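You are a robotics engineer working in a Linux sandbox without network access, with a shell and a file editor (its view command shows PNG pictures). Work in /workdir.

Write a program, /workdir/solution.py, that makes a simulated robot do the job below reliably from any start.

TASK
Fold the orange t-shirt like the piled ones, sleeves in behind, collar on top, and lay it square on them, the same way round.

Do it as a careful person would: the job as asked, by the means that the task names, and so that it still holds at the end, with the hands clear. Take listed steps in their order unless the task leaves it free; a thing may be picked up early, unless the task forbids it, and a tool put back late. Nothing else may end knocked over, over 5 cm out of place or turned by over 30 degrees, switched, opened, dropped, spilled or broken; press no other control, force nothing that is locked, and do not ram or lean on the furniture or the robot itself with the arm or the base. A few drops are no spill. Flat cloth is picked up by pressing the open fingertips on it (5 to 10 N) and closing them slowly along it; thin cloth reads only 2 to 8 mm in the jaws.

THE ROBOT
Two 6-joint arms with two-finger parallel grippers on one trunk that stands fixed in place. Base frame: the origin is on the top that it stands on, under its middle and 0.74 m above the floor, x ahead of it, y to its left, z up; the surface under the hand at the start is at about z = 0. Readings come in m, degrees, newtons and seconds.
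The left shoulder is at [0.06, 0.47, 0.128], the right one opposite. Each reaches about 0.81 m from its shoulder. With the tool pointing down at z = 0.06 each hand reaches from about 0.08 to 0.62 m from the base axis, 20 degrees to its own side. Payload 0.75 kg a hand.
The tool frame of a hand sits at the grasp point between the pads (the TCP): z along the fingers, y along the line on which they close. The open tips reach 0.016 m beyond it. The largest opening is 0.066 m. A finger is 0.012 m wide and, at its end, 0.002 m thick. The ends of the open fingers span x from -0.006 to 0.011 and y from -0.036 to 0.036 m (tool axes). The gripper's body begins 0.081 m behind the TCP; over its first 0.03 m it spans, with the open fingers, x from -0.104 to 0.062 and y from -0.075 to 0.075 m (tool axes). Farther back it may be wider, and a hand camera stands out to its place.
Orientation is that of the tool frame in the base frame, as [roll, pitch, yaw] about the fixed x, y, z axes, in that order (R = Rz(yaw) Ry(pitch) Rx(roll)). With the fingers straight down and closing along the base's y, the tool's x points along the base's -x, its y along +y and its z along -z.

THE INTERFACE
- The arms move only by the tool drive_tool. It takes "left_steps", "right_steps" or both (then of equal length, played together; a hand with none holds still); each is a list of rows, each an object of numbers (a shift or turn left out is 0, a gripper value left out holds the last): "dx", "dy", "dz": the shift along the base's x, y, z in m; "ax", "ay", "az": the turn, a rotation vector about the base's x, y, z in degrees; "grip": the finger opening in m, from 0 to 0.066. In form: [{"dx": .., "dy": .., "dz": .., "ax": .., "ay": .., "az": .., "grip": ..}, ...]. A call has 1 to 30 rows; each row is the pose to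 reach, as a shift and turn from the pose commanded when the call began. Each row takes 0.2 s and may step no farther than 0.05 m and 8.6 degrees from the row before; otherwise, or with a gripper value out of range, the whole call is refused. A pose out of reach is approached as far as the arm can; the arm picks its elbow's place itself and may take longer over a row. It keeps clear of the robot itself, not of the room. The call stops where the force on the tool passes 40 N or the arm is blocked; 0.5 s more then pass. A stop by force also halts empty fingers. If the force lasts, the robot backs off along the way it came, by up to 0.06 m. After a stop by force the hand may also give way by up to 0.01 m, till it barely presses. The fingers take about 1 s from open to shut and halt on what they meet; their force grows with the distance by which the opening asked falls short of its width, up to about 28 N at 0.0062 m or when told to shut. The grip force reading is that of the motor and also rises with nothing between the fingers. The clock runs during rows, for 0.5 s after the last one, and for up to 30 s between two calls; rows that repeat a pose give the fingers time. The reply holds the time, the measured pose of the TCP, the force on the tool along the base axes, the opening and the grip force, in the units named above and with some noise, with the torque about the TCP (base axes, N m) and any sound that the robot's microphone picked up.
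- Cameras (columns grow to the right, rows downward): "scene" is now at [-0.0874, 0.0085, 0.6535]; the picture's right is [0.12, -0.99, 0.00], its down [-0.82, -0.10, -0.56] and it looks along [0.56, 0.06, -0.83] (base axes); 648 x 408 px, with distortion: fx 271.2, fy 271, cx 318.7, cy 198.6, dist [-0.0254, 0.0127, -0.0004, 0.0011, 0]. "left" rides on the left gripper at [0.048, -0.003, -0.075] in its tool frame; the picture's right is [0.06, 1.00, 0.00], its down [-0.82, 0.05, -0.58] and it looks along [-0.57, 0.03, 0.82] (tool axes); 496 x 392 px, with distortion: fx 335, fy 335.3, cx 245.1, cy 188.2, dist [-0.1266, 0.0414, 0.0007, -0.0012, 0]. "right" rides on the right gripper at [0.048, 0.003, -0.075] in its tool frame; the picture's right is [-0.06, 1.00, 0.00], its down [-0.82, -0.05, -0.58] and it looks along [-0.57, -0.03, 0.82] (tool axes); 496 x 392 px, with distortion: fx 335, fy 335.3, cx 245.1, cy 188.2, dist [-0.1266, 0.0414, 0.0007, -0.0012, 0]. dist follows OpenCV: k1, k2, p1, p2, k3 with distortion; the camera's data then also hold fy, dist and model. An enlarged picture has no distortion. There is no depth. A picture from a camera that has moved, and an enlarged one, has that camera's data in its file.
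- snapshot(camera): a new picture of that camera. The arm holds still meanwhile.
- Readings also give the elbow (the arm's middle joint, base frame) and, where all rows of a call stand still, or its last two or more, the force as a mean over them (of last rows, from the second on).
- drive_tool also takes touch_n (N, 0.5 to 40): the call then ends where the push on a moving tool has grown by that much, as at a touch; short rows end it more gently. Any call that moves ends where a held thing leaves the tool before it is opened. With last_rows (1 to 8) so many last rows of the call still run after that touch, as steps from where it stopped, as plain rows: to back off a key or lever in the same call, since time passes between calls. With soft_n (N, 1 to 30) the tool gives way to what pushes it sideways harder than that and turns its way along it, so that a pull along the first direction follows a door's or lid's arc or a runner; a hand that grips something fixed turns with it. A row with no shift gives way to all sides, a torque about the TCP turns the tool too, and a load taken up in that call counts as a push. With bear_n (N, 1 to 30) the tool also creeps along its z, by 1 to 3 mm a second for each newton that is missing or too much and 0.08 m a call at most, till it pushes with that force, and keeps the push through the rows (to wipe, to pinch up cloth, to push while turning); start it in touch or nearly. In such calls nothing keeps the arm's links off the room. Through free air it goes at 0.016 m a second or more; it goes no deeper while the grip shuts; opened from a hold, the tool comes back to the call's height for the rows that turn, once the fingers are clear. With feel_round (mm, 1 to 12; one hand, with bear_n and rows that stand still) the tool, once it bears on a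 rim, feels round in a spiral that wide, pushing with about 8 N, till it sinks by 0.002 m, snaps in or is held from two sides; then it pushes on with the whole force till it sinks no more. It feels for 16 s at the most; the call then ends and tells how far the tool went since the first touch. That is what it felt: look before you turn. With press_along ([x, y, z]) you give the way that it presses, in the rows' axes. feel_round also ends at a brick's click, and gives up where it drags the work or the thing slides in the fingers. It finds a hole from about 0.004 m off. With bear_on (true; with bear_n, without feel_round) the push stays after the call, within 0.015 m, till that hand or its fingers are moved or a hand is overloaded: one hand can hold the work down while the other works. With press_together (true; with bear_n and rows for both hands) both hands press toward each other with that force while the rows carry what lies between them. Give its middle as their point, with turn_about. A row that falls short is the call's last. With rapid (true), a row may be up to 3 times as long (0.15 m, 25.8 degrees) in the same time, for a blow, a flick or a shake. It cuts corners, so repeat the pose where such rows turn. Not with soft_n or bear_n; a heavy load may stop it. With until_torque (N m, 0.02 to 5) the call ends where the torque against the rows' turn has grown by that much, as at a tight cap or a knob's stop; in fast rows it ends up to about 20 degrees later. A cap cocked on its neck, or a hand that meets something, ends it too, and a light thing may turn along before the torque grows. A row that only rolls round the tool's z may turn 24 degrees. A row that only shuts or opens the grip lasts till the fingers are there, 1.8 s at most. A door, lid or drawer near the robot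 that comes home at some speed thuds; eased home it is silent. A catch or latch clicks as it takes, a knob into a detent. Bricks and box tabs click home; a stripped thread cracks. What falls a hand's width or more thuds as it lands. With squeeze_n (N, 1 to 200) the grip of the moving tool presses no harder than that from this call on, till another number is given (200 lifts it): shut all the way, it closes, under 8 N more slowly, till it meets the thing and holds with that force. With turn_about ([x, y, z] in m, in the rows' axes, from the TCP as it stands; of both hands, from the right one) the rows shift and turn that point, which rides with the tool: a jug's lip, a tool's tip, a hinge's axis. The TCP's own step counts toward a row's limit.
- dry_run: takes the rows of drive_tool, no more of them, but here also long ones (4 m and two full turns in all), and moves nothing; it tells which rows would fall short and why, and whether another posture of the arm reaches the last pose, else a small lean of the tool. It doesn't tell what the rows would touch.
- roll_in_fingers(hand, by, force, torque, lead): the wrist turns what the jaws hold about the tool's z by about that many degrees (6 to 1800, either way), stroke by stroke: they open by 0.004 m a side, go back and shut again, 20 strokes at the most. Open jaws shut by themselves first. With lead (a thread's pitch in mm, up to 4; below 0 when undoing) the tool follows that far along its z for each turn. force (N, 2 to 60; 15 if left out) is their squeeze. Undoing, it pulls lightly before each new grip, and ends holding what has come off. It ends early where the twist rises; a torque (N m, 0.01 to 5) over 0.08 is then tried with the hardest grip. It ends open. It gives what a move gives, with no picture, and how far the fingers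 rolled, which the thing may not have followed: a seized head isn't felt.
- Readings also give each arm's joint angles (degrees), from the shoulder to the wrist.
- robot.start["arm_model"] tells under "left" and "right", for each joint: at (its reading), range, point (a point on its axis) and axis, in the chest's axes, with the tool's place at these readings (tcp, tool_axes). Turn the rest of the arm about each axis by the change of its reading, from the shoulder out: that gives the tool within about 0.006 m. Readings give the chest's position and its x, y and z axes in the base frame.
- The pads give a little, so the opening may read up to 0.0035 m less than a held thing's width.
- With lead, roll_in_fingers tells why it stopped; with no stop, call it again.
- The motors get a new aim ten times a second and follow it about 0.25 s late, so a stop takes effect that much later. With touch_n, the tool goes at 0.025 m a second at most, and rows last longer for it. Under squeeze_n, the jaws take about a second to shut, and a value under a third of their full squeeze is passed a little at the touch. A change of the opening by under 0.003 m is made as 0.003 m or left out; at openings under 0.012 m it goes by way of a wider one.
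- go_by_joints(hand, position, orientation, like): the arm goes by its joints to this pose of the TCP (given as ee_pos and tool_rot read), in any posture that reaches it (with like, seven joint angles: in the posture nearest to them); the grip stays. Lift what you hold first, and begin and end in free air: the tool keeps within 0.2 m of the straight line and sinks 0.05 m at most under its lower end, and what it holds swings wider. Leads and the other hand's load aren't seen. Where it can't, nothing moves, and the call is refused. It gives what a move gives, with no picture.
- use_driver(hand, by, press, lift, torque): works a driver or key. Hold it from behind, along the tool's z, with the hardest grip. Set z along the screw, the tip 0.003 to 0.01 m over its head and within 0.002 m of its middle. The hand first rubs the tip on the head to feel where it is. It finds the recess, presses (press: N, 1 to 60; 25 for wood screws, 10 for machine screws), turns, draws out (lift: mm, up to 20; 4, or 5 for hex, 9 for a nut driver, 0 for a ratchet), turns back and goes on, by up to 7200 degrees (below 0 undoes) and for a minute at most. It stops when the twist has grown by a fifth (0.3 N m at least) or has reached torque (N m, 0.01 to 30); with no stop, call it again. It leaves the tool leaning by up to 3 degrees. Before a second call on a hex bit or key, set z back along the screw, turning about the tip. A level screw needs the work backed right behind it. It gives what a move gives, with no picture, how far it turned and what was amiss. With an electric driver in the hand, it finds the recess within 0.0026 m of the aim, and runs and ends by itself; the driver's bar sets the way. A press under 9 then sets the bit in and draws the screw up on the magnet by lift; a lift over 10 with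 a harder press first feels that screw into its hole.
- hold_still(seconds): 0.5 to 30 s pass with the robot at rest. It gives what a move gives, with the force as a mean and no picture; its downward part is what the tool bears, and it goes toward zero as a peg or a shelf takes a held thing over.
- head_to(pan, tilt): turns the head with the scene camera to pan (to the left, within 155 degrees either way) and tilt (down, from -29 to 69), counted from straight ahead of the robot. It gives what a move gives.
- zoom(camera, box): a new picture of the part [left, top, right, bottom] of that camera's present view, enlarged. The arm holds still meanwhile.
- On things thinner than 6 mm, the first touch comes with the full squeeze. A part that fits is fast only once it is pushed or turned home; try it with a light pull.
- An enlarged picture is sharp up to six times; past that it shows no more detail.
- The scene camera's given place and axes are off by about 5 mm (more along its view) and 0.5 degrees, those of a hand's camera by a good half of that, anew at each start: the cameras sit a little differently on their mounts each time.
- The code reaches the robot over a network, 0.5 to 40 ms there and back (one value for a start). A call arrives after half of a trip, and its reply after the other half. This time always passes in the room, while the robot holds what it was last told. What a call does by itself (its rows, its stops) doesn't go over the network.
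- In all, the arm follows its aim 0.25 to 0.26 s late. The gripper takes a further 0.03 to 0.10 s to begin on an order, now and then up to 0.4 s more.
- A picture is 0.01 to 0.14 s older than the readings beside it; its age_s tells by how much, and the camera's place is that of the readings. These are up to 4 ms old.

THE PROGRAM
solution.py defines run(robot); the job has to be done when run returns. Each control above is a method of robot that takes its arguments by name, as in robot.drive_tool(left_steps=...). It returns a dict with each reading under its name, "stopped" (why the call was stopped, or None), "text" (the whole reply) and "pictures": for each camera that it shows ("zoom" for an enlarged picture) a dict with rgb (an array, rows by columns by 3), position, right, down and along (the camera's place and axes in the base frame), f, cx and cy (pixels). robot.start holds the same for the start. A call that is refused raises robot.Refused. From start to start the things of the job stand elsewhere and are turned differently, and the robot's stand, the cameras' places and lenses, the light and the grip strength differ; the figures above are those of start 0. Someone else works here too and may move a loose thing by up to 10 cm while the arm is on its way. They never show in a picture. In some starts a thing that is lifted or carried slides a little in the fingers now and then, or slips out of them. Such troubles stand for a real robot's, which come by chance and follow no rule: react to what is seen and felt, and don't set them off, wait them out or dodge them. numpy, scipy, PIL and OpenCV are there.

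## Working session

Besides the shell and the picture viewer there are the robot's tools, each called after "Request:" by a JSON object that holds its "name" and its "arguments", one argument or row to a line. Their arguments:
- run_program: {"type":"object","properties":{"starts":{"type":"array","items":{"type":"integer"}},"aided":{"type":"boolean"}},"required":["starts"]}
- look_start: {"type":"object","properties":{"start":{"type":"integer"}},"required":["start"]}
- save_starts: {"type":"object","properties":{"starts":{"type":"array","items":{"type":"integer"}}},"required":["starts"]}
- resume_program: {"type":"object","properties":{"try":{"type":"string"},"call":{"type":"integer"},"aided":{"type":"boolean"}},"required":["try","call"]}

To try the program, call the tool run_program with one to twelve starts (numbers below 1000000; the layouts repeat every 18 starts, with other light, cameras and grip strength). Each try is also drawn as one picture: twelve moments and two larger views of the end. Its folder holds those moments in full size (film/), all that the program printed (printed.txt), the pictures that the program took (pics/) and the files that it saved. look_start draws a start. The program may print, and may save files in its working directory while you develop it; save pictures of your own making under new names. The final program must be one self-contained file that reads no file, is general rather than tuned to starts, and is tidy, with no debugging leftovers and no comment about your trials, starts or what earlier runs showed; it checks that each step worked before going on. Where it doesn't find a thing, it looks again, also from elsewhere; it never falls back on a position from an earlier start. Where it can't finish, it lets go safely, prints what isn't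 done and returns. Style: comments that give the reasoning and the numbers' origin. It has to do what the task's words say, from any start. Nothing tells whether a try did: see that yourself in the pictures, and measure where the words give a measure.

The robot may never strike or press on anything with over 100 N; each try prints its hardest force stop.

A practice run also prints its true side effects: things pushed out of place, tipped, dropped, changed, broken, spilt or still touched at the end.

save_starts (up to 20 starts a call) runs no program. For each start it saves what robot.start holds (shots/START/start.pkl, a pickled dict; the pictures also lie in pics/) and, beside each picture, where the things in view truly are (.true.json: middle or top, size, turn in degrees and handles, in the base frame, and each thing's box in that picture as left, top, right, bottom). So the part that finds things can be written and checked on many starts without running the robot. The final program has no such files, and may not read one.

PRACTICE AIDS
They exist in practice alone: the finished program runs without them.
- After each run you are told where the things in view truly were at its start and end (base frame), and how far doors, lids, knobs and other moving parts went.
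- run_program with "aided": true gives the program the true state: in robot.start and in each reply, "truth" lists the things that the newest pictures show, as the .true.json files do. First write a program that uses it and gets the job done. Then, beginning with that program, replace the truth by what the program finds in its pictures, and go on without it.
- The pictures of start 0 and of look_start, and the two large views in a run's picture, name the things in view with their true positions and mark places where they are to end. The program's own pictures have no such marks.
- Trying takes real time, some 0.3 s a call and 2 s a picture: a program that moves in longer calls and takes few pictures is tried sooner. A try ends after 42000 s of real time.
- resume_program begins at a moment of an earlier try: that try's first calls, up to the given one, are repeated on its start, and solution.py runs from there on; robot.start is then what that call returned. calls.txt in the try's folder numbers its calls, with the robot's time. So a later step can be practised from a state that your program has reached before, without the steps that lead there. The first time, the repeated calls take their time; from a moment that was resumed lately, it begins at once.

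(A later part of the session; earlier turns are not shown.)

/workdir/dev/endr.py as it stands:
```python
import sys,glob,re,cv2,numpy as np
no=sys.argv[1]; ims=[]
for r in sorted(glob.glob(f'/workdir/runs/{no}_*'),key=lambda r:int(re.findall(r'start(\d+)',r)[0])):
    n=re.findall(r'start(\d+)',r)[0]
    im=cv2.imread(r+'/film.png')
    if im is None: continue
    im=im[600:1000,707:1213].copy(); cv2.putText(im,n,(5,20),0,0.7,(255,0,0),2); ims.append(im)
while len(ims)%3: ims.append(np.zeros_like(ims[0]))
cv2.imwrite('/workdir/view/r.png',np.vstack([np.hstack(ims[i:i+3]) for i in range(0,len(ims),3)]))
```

```bash
cd /workdir; cat > dev/tr034.txt << 'EOF'
160: [0.325, -0.633, 0.052], [[0.455, -0.643, 0.049], [0.42, -0.8, 0.045], [0.41, -0.717, 0.051], [0.363, -0.615, 0.044]], [0.505, -0.665, 0.041], 29% [0.361, -0.646, 0.029], -103.0
161: [0.329, -0.62, 0.054], [[0.486, -0.574, 0.044], [0.418, -0.764, 0.055], [0.386, -0.712, 0.052], [0.377, -0.549, 0.048]], [0.51, -0.63, 0.041], 29% [0.366, -0.629, 0.029], -93.0
162: [0.369, -0.592, 0.054], [[0.507, -0.589, 0.045], [0.456, -0.719, 0.041], [0.443, -0.671, 0.065], [0.462, -0.53, 0.053]], [0.544, -0.636, 0.041], 29% [0.387, -0.595, 0.029], -106.0
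163: [0.381, -0.627, 0.053], [[0.521, -0.528, 0.052], [0.539, -0.704, 0.045], [0.468, -0.672, 0.057], [0.448, -0.534, 0.049]], [0.558, -0.611, 0.041], 29% [0.391, -0.636, 0.029], -83.0
164: [0.422, -0.58, 0.053], [[0.582, -0.522, 0.043], [0.563, -0.696, 0.045], [0.505, -0.659, 0.057], [0.458, -0.501, 0.048]], [0.6, -0.593, 0.041], 29% [0.448, -0.589, 0.029], -98.0
165: [0.428, -0.65, 0.052], [[0.57, -0.615, 0.049], [0.585, -0.76, 0.048], [0.5, -0.723, 0.044], [0.435, -0.592, 0.048]], [0.605, -0.62, 0.041], 29% [0.439, -0.655, 0.029], -86.0
166: [0.461, -0.536, 0.052], [[0.619, -0.433, 0.041], [0.594, -0.604, 0.043], [0.507, -0.599, 0.046], [0.544, -0.476, 0.054]], [0.638, -0.529, 0.041], 29% [0.478, -0.534, 0.029], -89.0
167: [0.378, -0.391, 0.054], [[0.513, -0.31, 0.057], [0.505, -0.456, 0.045], [0.471, -0.417, 0.053], [0.429, -0.295, 0.048]], [0.559, -0.371, 0.041], 28% [0.396, -0.393, 0.029], -85.0
168: [0.427, -0.566, 0.053], [[0.545, -0.486, 0.042], [0.561, -0.69, 0.048], [0.516, -0.612, 0.053], [0.474, -0.515, 0.044]], [0.605, -0.566, 0.041], 30% [0.447, -0.571, 0.029], -90.0
169: [0.432, -0.641, 0.051], [[0.572, -0.58, 0.047], [0.601, -0.713, 0.045], [0.527, -0.681, 0.048], [0.451, -0.571, 0.048]], [0.611, -0.621, 0.041], 29% [0.443, -0.635, 0.029], -81.0
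170: [0.399, -0.6, 0.053], [[0.541, -0.544, 0.046], [0.541, -0.664, 0.052], [0.474, -0.655, 0.057], [0.44, -0.578, 0.044]], [0.579, -0.606, 0.041], 29% [0.41, -0.592, 0.029], -88.0
171: [0.385, -0.568, 0.052], [[0.534, -0.524, 0.05], [0.523, -0.632, 0.047], [0.47, -0.62, 0.062], [0.457, -0.493, 0.05]], [0.567, -0.573, 0.041], 29% [0.395, -0.564, 0.029], -85.0
EOF
python dev/truth.py dev/tr034.txt; cat dev/truth.py; cmp solution.py dev/final_034.py && echo same
```

```text
160 middle [-0.038  0.005] neck [0.145 0.014] hem [0.091 0.024] [ 0.092 -0.137] cuffs [ 0.064 -0.058] [-0.005  0.031] z [0.049 0.045 0.051 0.044] open 29.0
161 middle [-0.037  0.007] neck [0.144 0.007] hem [0.117 0.061] [ 0.059 -0.132] cuffs [ 0.024 -0.082] [0.007 0.08 ] z [0.044 0.055 0.052 0.048] open 29.0
162 middle [-0.018 -0.002] neck [0.162 0.004] hem [0.114 0.039] [ 0.101 -0.1  ] cuffs [ 0.075 -0.058] [0.054 0.083] z [0.045 0.041 0.065 0.053] open 29.0
163 middle [-0.009  0.01 ] neck [0.169 0.004] hem [0.142 0.091] [ 0.139 -0.086] cuffs [ 0.072 -0.045] [0.069 0.094] z [0.052 0.045 0.057 0.049] open 29.0
164 middle [-0.027  0.005] neck [0.151 0.017] hem [0.123 0.085] [ 0.129 -0.09 ] cuffs [ 0.066 -0.061] [-0.002  0.089] z [0.043 0.045 0.057 0.048] open 29.0
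165 middle [-0.011  0.006] neck [0.168 0.023] hem [0.133 0.031] [ 0.138 -0.115] cuffs [ 0.056 -0.072] [0.    0.063] z [0.049 0.048 0.044 0.048] open 29.0
166 middle [-0.017 -0.002] neck [0.16  0.002] hem [0.143 0.099] [ 0.115 -0.072] cuffs [ 0.028 -0.065] [0.067 0.057] z [0.041 0.043 0.046 0.054] open 29.0
167 middle [-0.018  0.004] neck [0.164 0.008] hem [0.124 0.072] [ 0.103 -0.072] cuffs [ 0.073 -0.03 ] [0.041 0.095] z [0.057 0.045 0.053 0.048] open 28.0
168 middle [-0.02   0.005] neck [0.158 0.005] hem [0.098 0.085] [ 0.114 -0.119] cuffs [ 0.069 -0.041] [0.027 0.056] z [0.042 0.048 0.053 0.044] open 30.0
169 middle [-0.012 -0.004] neck [ 0.168 -0.012] hem [0.136 0.034] [ 0.144 -0.102] cuffs [ 0.076 -0.059] [0.018 0.062] z [0.047 0.045 0.048 0.048] open 29.0
170 middle [-0.011 -0.008] neck [ 0.168 -0.02 ] hem [0.133 0.043] [ 0.128 -0.077] cuffs [ 0.062 -0.065] [0.03  0.013] z [0.046 0.052 0.057 0.044] open 29.0
171 middle [-0.01  -0.003] neck [ 0.171 -0.024] hem [0.142 0.028] [ 0.122 -0.079] cuffs [ 0.07  -0.062] [0.068 0.065] z [0.05  0.047 0.062 0.05 ] open 29.0
import sys,re,ast,numpy as np
sys.path.insert(0,'/workdir/dev'); import final as sol
# truth.py file: end truth (pasted from the tool's reply) in the top piled shirt's frame
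for l in open(sys.argv[1]):
    n,rest=l.split(':',1); v=[float(x) for x in re.findall(r'-?\d+\.?\d*',rest)]
    P=np.array(v[:18]).reshape(6,3); f=sol.Frame(v[19:21],v[22]+90)
    q=np.round(f.local(P),3); print(n,'middle',q[0],'neck',q[5],'hem',q[1],q[2],'cuffs',q[3],q[4],'z',P[1:5,2],'open',v[18])
same
```

```bash
cd /workdir; timeout 500 python dev/judge.py 034; timeout 60 python dev/endv.py 034; cat dev/judge.py; cat dev/endv.py
```

```text
160 [ 0.388 -0.156] 12.8 [ 0.138 -0.171  0.159  0.026] [ 0.139 -0.153  0.151  0.03 ] [ 0.14  -0.156  0.144  0.01 ]
161 [ 0.366 -0.151] 8.2 [ 0.145 -0.14   0.16   0.014] [ 0.142 -0.145  0.144  0.01 ]
162 [ 0.386 -0.154] 11.3 [ 0.139 -0.151  0.164  0.006] [ 0.139 -0.151  0.164  0.006]
163 [ 0.395 -0.151] 9.0 [ 0.152 -0.133  0.168  0.002] [ 0.153 -0.135  0.165  0.006]
164 [ 0.412 -0.148] 10.2 [ 0.155 -0.148  0.161  0.006] [ 0.168 -0.144  0.147  0.026]
165 [ 0.39  -0.153] 12.2 [ 0.142 -0.146  0.171  0.018] [ 0.148 -0.144  0.164  0.026]
166 [ 0.398 -0.137] 14.9 [ 0.143 -0.151  0.161  0.002] [ 0.143 -0.151  0.161  0.002]
167 [ 0.405 -0.142] 9.8 [ 0.14  -0.148  0.165 -0.006] [ 0.14  -0.147  0.162 -0.002]
168 [ 0.374 -0.155] 6.5 [ 0.146 -0.153  0.162  0.01 ] [ 0.145 -0.153  0.158  0.006]
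169 [ 0.402 -0.147] 11.2 [ 0.144 -0.156  0.171 -0.01 ] [ 0.144 -0.157  0.17  -0.01 ]
170 [ 0.406 -0.157] 10.6 [ 0.145 -0.156  0.169 -0.018] [ 0.144 -0.156  0.167 -0.014]
171 [ 0.374 -0.153] 7.1 [ 0.136 -0.149  0.165 -0.022] [ 0.136 -0.15   0.164 -0.022]
import sys,glob,re
sys.path.insert(0,'/workdir/dev')
from util import *
import final as sol
# judge.py runno [starts]: laid shirt redrawn in the frame of the pile as measured before laying; tolerance lines
class R:
    def head_to(s,**k): pass
    def snapshot(s,camera): return {'pictures':{camera:s.pic}}
    def zoom(s,camera,box): return {'pictures':{'zoom':s.pic}}
def pile_of(r):
    fs=sorted(glob.glob(r+'/pics/*.png')); k=[i for i,f in enumerate(fs) if 'zoom' in f]
    if not k: return None
    names=[f.split('_')[-1][:-4] for f in fs]
    j=max(i for i in range(k[0]) if names[i:i+5]==['scene','scene','scene','left','right'])
    job=sol.Job.__new__(sol.Job); job.robot=R(); job.view={}; job.pile=sol.Frame((0.39,-0.16),11); job.pile_top=sol.PILE_TOP
    job.robot.pic=load(fs[j]); job.find_pile(); return job,fs,k,j
if __name__=='__main__':
  no=sys.argv[1]; ims=[]
  for r in sorted(glob.glob(f'/workdir/runs/{no}_*'),key=lambda r:int(re.findall(r'start(\d+)',r)[0])):
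    n=re.findall(r'start(\d+)',r)[0]
    if len(sys.argv)>2 and n not in sys.argv[2].split(','): continue
    got=pile_of(r)
    if not got: continue
    job,fs,k,j=got; pile=job.top_shirt; out=[]
    for i in k:
        job.robot.pic=load(fs[i]); l,rr,c=job.on_pile(pile); out.append(str(np.round([np.nan if l is None else l,np.nan if rr is None else rr,*((np.nan,np.nan) if c is None else c)],3)))
    print(n,np.round(pile.origin,3),round(pile.angle,1),*out)
    cam=load(fs[k[-1]]); res=0.00095
    X,Y=np.meshgrid(np.arange(0.22,-0.24,-res),np.arange(0.2,-0.2,-res),indexing='ij')
    uv=np.nan_to_num(project(cam,np.dstack([pile.world(np.stack([X,Y],-1)),np.full_like(X,0.058)])),nan=-10).astype(np.float32)
    im=cv2.remap(cam['rgb'],uv[...,0],uv[...,1],cv2.INTER_CUBIC)[:,:,::-1].copy()
    o=np.array([((0.2-y)/res,(0.22-x)/res) for x,y in sol.PILED]).astype(np.int32); cv2.polylines(im,[o],True,(255,0,0),1)
    for y in(-0.168,0,0.168): im[::5,int((0.2-y)/res)]=(0,255,255)
    cv2.putText(im,n,(5,20),0,0.7,(255,0,0),2); ims.append(im)
  while len(ims)%4: ims.append(np.zeros_like(ims[0]))
  cv2.imwrite('/workdir/view/t.png',np.vstack([np.hstack(ims[i:i+4]) for i in range(0,len(ims),4)]))
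import sys,glob,re
sys.path.insert(0,'/workdir/dev')
from util import *
import final as sol
# endv.py runno [starts]: the program's last zoom of the laid shirt, as taken
no=sys.argv[1]; ims=[]
for r in sorted(glob.glob(f'/workdir/runs/{no}_*'),key=lambda r:int(re.findall(r'start(\d+)',r)[0])):
    n=re.findall(r'start(\d+)',r)[0]
    if len(sys.argv)>2 and n not in sys.argv[2].split(','): continue
    fs=sorted(glob.glob(r+'/pics/*zoom.png'))
    if not fs: continue
    im=cv2.imread(fs[-1]); H,W=im.shape[:2]; im=cv2.resize(im[:,W//2-H*6//10:W//2+H*6//10],(492,410)); cv2.putText(im,f'{n} ({len(fs)-1} lay)',(5,20),0,0.7,(255,0,0),2); ims.append(im)
while len(ims)%3: ims.append(np.zeros_like(ims[0]))
cv2.imwrite('/workdir/view/e.png',np.vstack([np.hstack(ims[i:i+3]) for i in range(0,len(ims),3)]))
```

View /workdir/view/t.png

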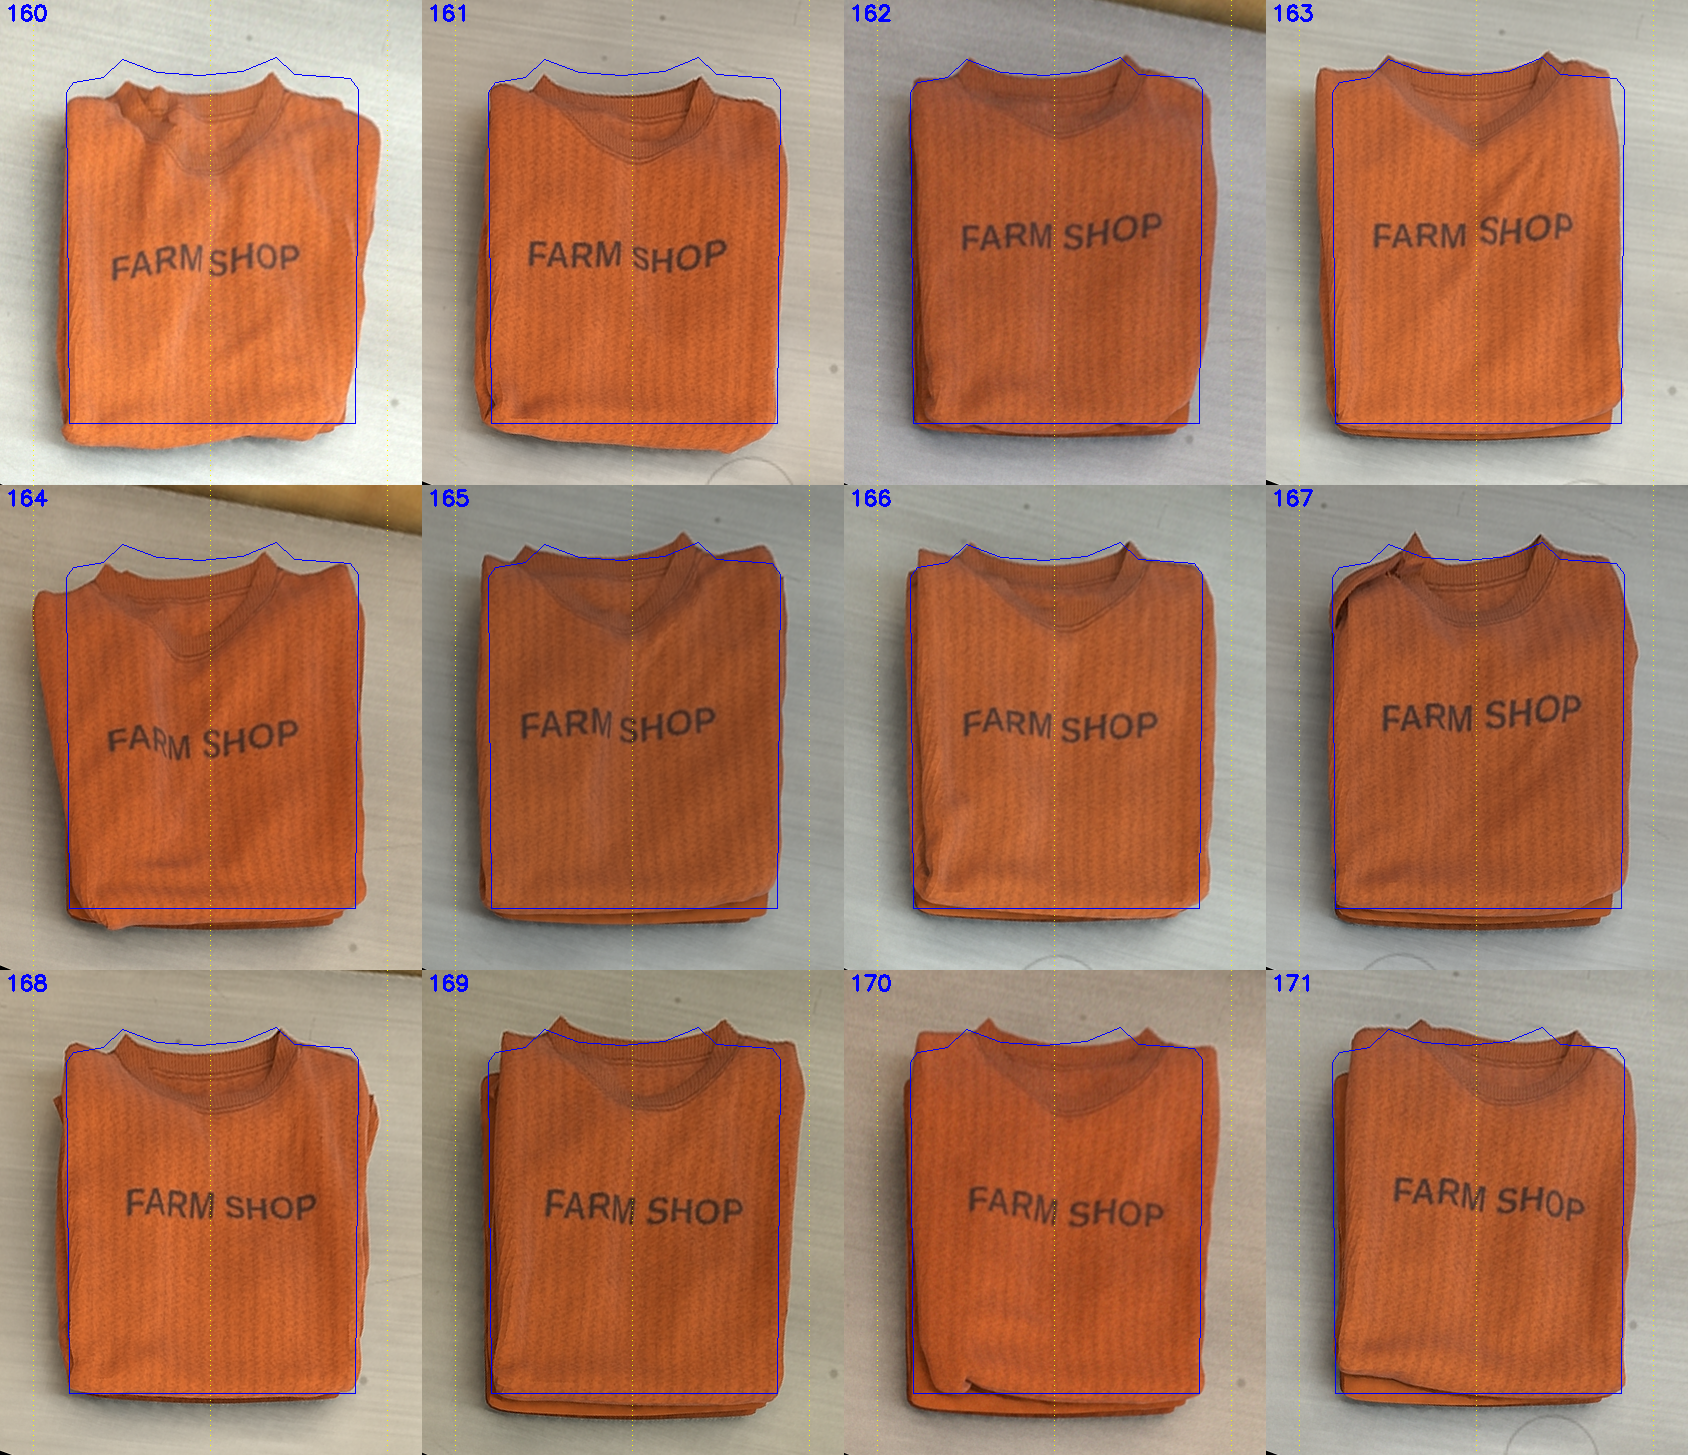

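View /workdir/view/e.png

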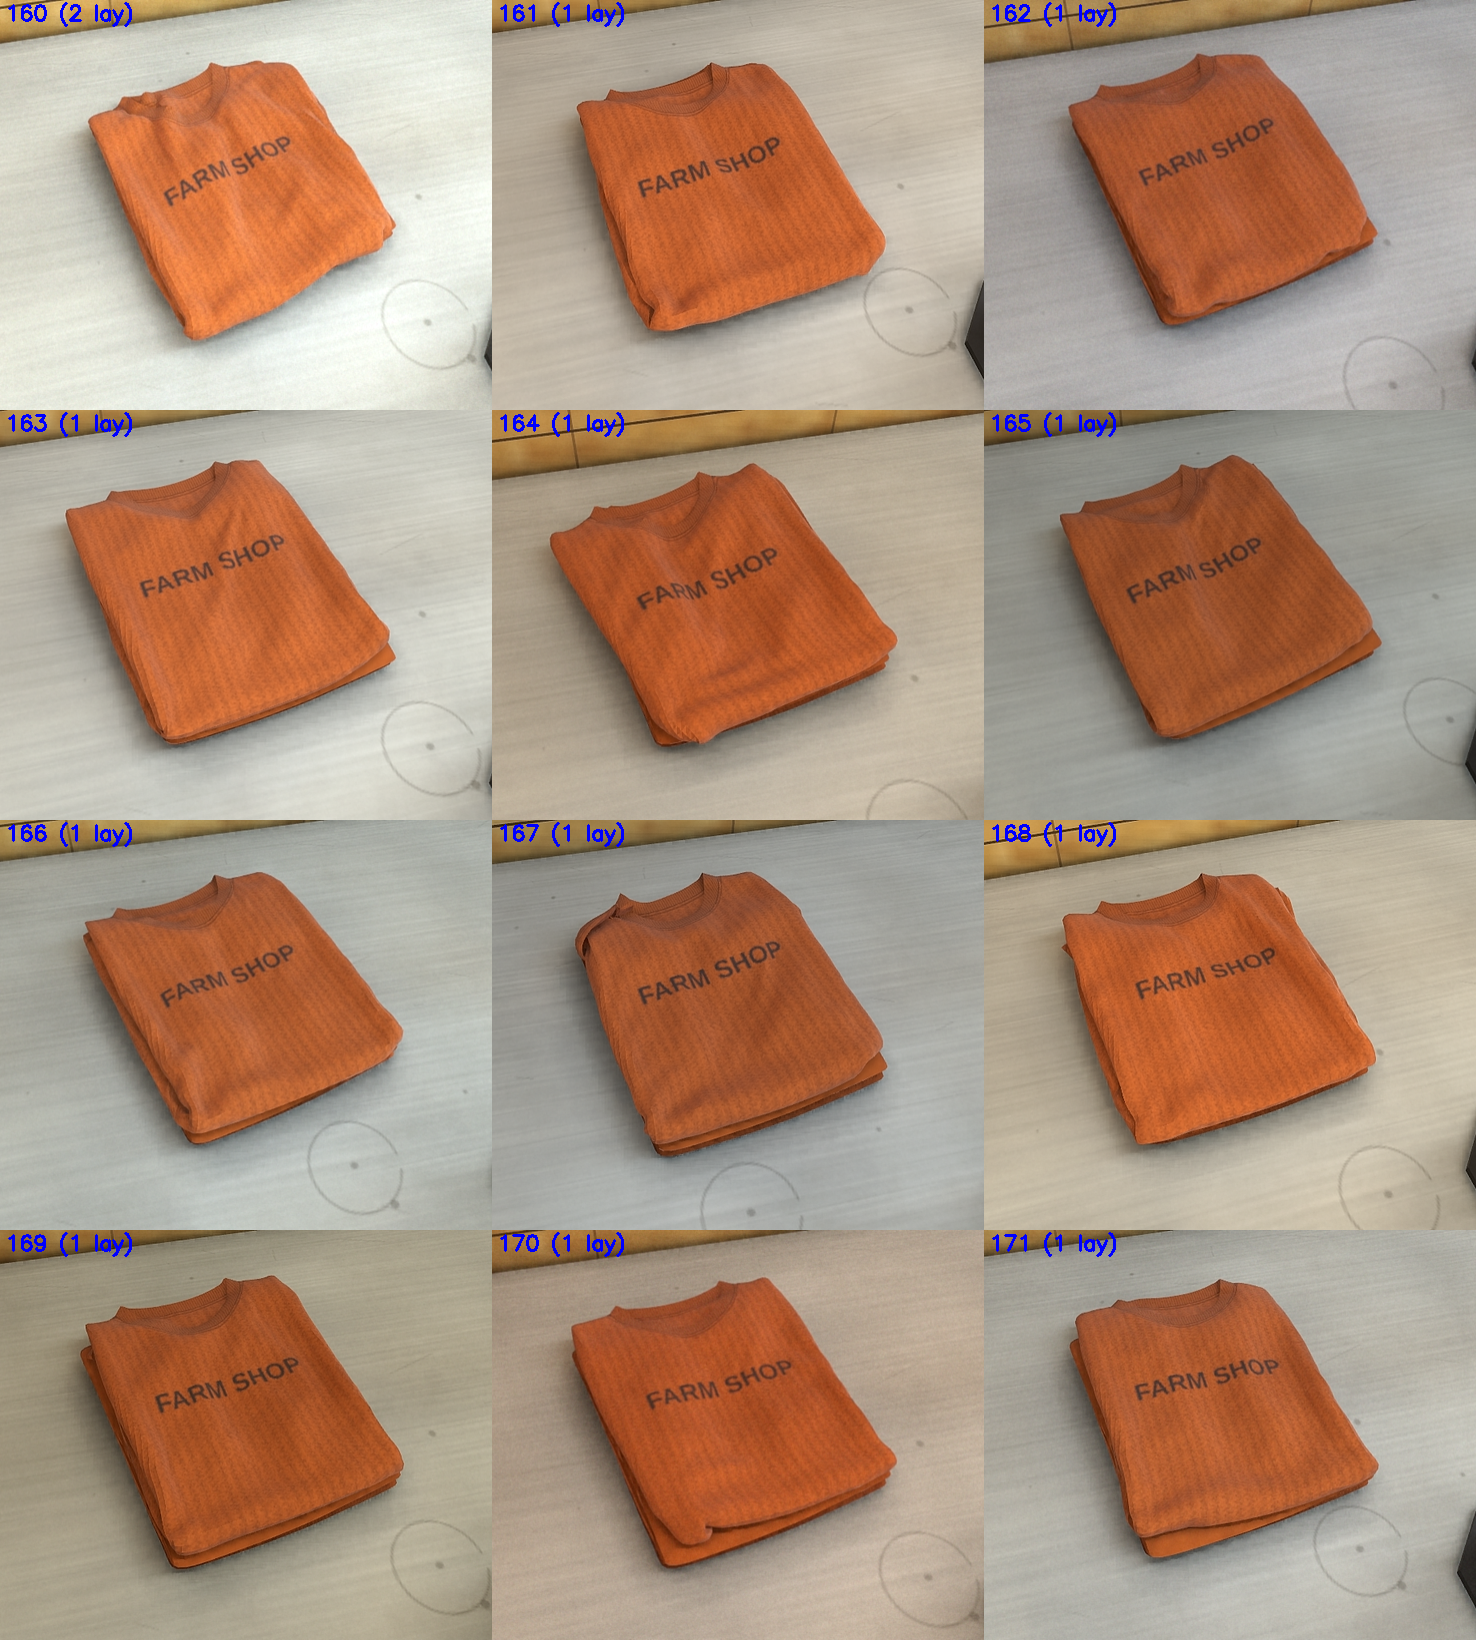

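```bash
cd /workdir; timeout 100 python dev/endr.py 034; ls runs/034_start164; ls runs/034_start164/film; cat runs/034_start164/printed.txt; cat runs/034_start160/printed.txt; grep -n "PILED" solution.py; wc -l solution.py; grep -n "def " solution.py
```

```text
calls.txt
film
film.png
pics
printed.txt
solution.py
00_0s.png
01_20s.png
02_53s.png
03_93s.png
04_116s.png
05_142s.png
06_173s.png
07_210s.png
08_229s.png
09_267s.png
10_283s.png
11_300s.png
Done: fold the shirt and lay it square on the pile.
Done: leave the pile in its place.
Done: fold the shirt and lay it square on the pile.
Done: leave the pile in its place.
35:# shoulder. PILED: the outline of a folded one about its middle, x toward the collar. HEAD: how far its upper edge lies below the
39:PILED = np.array([(0.163, 0.084), (0.146, 0.102), (0.142, 0.13), (0.132, 0.137), (-0.182, 0.134), (-0.182, -0.138), (0.135, -0.141),
594:            fit, share = fit_outline(PILED, np.r_[low, top], angles, centre, np.r_[np.ones(len(low)), np.full(len(top), 0.25)])
597:                self.top_shirt = fit_outline(PILED, top, [fit.angle], centre)[0] or fit
905:        if self.pile.world(PILED)[:, 1].max() > -0.365:
1255 solution.py
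59:def unit(angle):
63:def azimuth(v):
67:def wrap(angle):
71:def at(xy, z):
75:def known(values):
82:    def __init__(self, origin, angle):
86:    def world(self, p):
89:    def local(self, p):
92:    def toward(self, other, part):
95:    def near(self, other, distance, angle):
101:def project(cam, points):
116:def mount_error(cam, position, rot, opening):
136:    def __init__(self, cam, z, low=(-0.05, -1.0), high=(0.8, 0.9), step=0.002):
150:    def index(self, p):
154:    def blobs(self):
160:    def trimmed(self, mask):
165:    def rim(self, mask, facing=None):
174:    def edge(self, p, out, inside=0.04, outside=0.05, mask=None, dark=DARK):
188:    def trace(self, stations, point, out, inside, outside):
194:def outline_distance(polygon, points):
201:def fit_outline(polygon, rim, angles, centre, weight=1.0):
217:def fit_line(t, value):
227:def find_collar(across, head):
239:def collar_line(plan, frame, guess, stations, reach):
245:def width_line(plan, frame, low, high, stations):
256:def near_shoulder(plan):
276:    def __init__(self, plan, mask, collar_about, straight):
289:    def profile(self, axis):
296:    def measure(self):
308:    def side(self, sign, y):
311:    def width(self, y):
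314:    def outward(self, sign):
318:    def edge_point(self, sign, y):
323:    def corner(self, sign):
328:    def on_foot(self, sign, margin):
336:def pointing(yaw):
341:def leaned(rot, tilt, toward):
346:def tcp(tip, rot):
358:    def __init__(self, robot):
363:    def pos(self, hand):
366:    def rot(self, hand):
369:    def width(self, hand):
372:    def push(self, hand):
375:    def tip(self, hand):
378:    def strain(self, hand, tip, along):
387:    def pose(self, hand, tip, wish, stiff=(1, 3)):
392:    def touching(self, hand, xy, wish):
400:    def shifted(self, hands, shift):
403:    def drive(self, rows, **options):
410:    def still(self, hands, rows, **options):
413:    def rows(self, path, speed):
430:    def follow(self, path, speed=0.2, grip=None, **options):
454:def arc(pose, length, bend):
464:def crowding(pose, plate):
475:def beside(pose, lever, way, gap):
492:    def __init__(self, miss, pile, shoulder):
505:    def option(self, pose, length, bend):
521:    def push(self, pile):
528:def around(goal, dx, dy, angle):
533:def in_reach_of_both(x, y, turn):
552:    def __init__(self, point, out, wish, end=None, margin=0.018, deep=0.026, tilt=2.5, inset=0.04, exact=False, dark=DARK):
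558:    def __init__(self, robot):
570:    def scene(self):
574:    def close_up(self, hand, point, z=0.006):
579:    def find_pile(self):
601:    def sightings(self, z):
611:    def loose_shirt(self):
618:    def shape(self, collar_about, z=0.006, straight=1.0):
623:    def half_folded(self):
627:    def packet(self, collar_about):
633:    def on_pile(self, pile):
649:    def unmoved(self):
661:    def park(self, hands=HANDS):
671:    def bear(self, hands, force, rows=5):
680:    def slide(self, now, goal, spots, top=0.012, spread=0.0):
699:    def viewing(xy, z, rot):
705:    def aim(self, grips, opening, check):
747:    def off_corner(self, hand, grip, opening):
760:    def touch_down(self, grips, poses, opening):
777:    def grasp(self, grips, check=True):
799:    def carry(self, path, speed=0.2):
810:    def release(self, sweep=None):
822:    def let_go(self):
833:    def shove(self, length, bend):
849:        def pose(travel, gap, z):
877:    def move_pile(self, miss):
894:    def make_room(self):
908:    def take_side(self):
929:    def shorten_sleeve(self):
933:        def tips(x, z, yaw, slack=0.0):
956:    def first_side(self):
962:        def tips(left, right, yaw=-90, lean=0.0):
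997:    def smooth(self):
1020:    def second_side(self):
1047:        def tips(across, up, part, low=0.018):
1066:    def line_up(self):
1079:    def halve(self):
1119:    def aside(self):
1128:    def fetch(self):
1131:    def place(self):
1150:        def tips(where, y, z, tilt=0.0, part=1.0):
1199:    def draw_taut(self, leftward):
1213:    def beyond_foot(self, pile):
1222:    def restore(self):
1227:    def attempt(self, step):
1237:    def achieve(self, aim, *steps):
1250:def run(robot):
```

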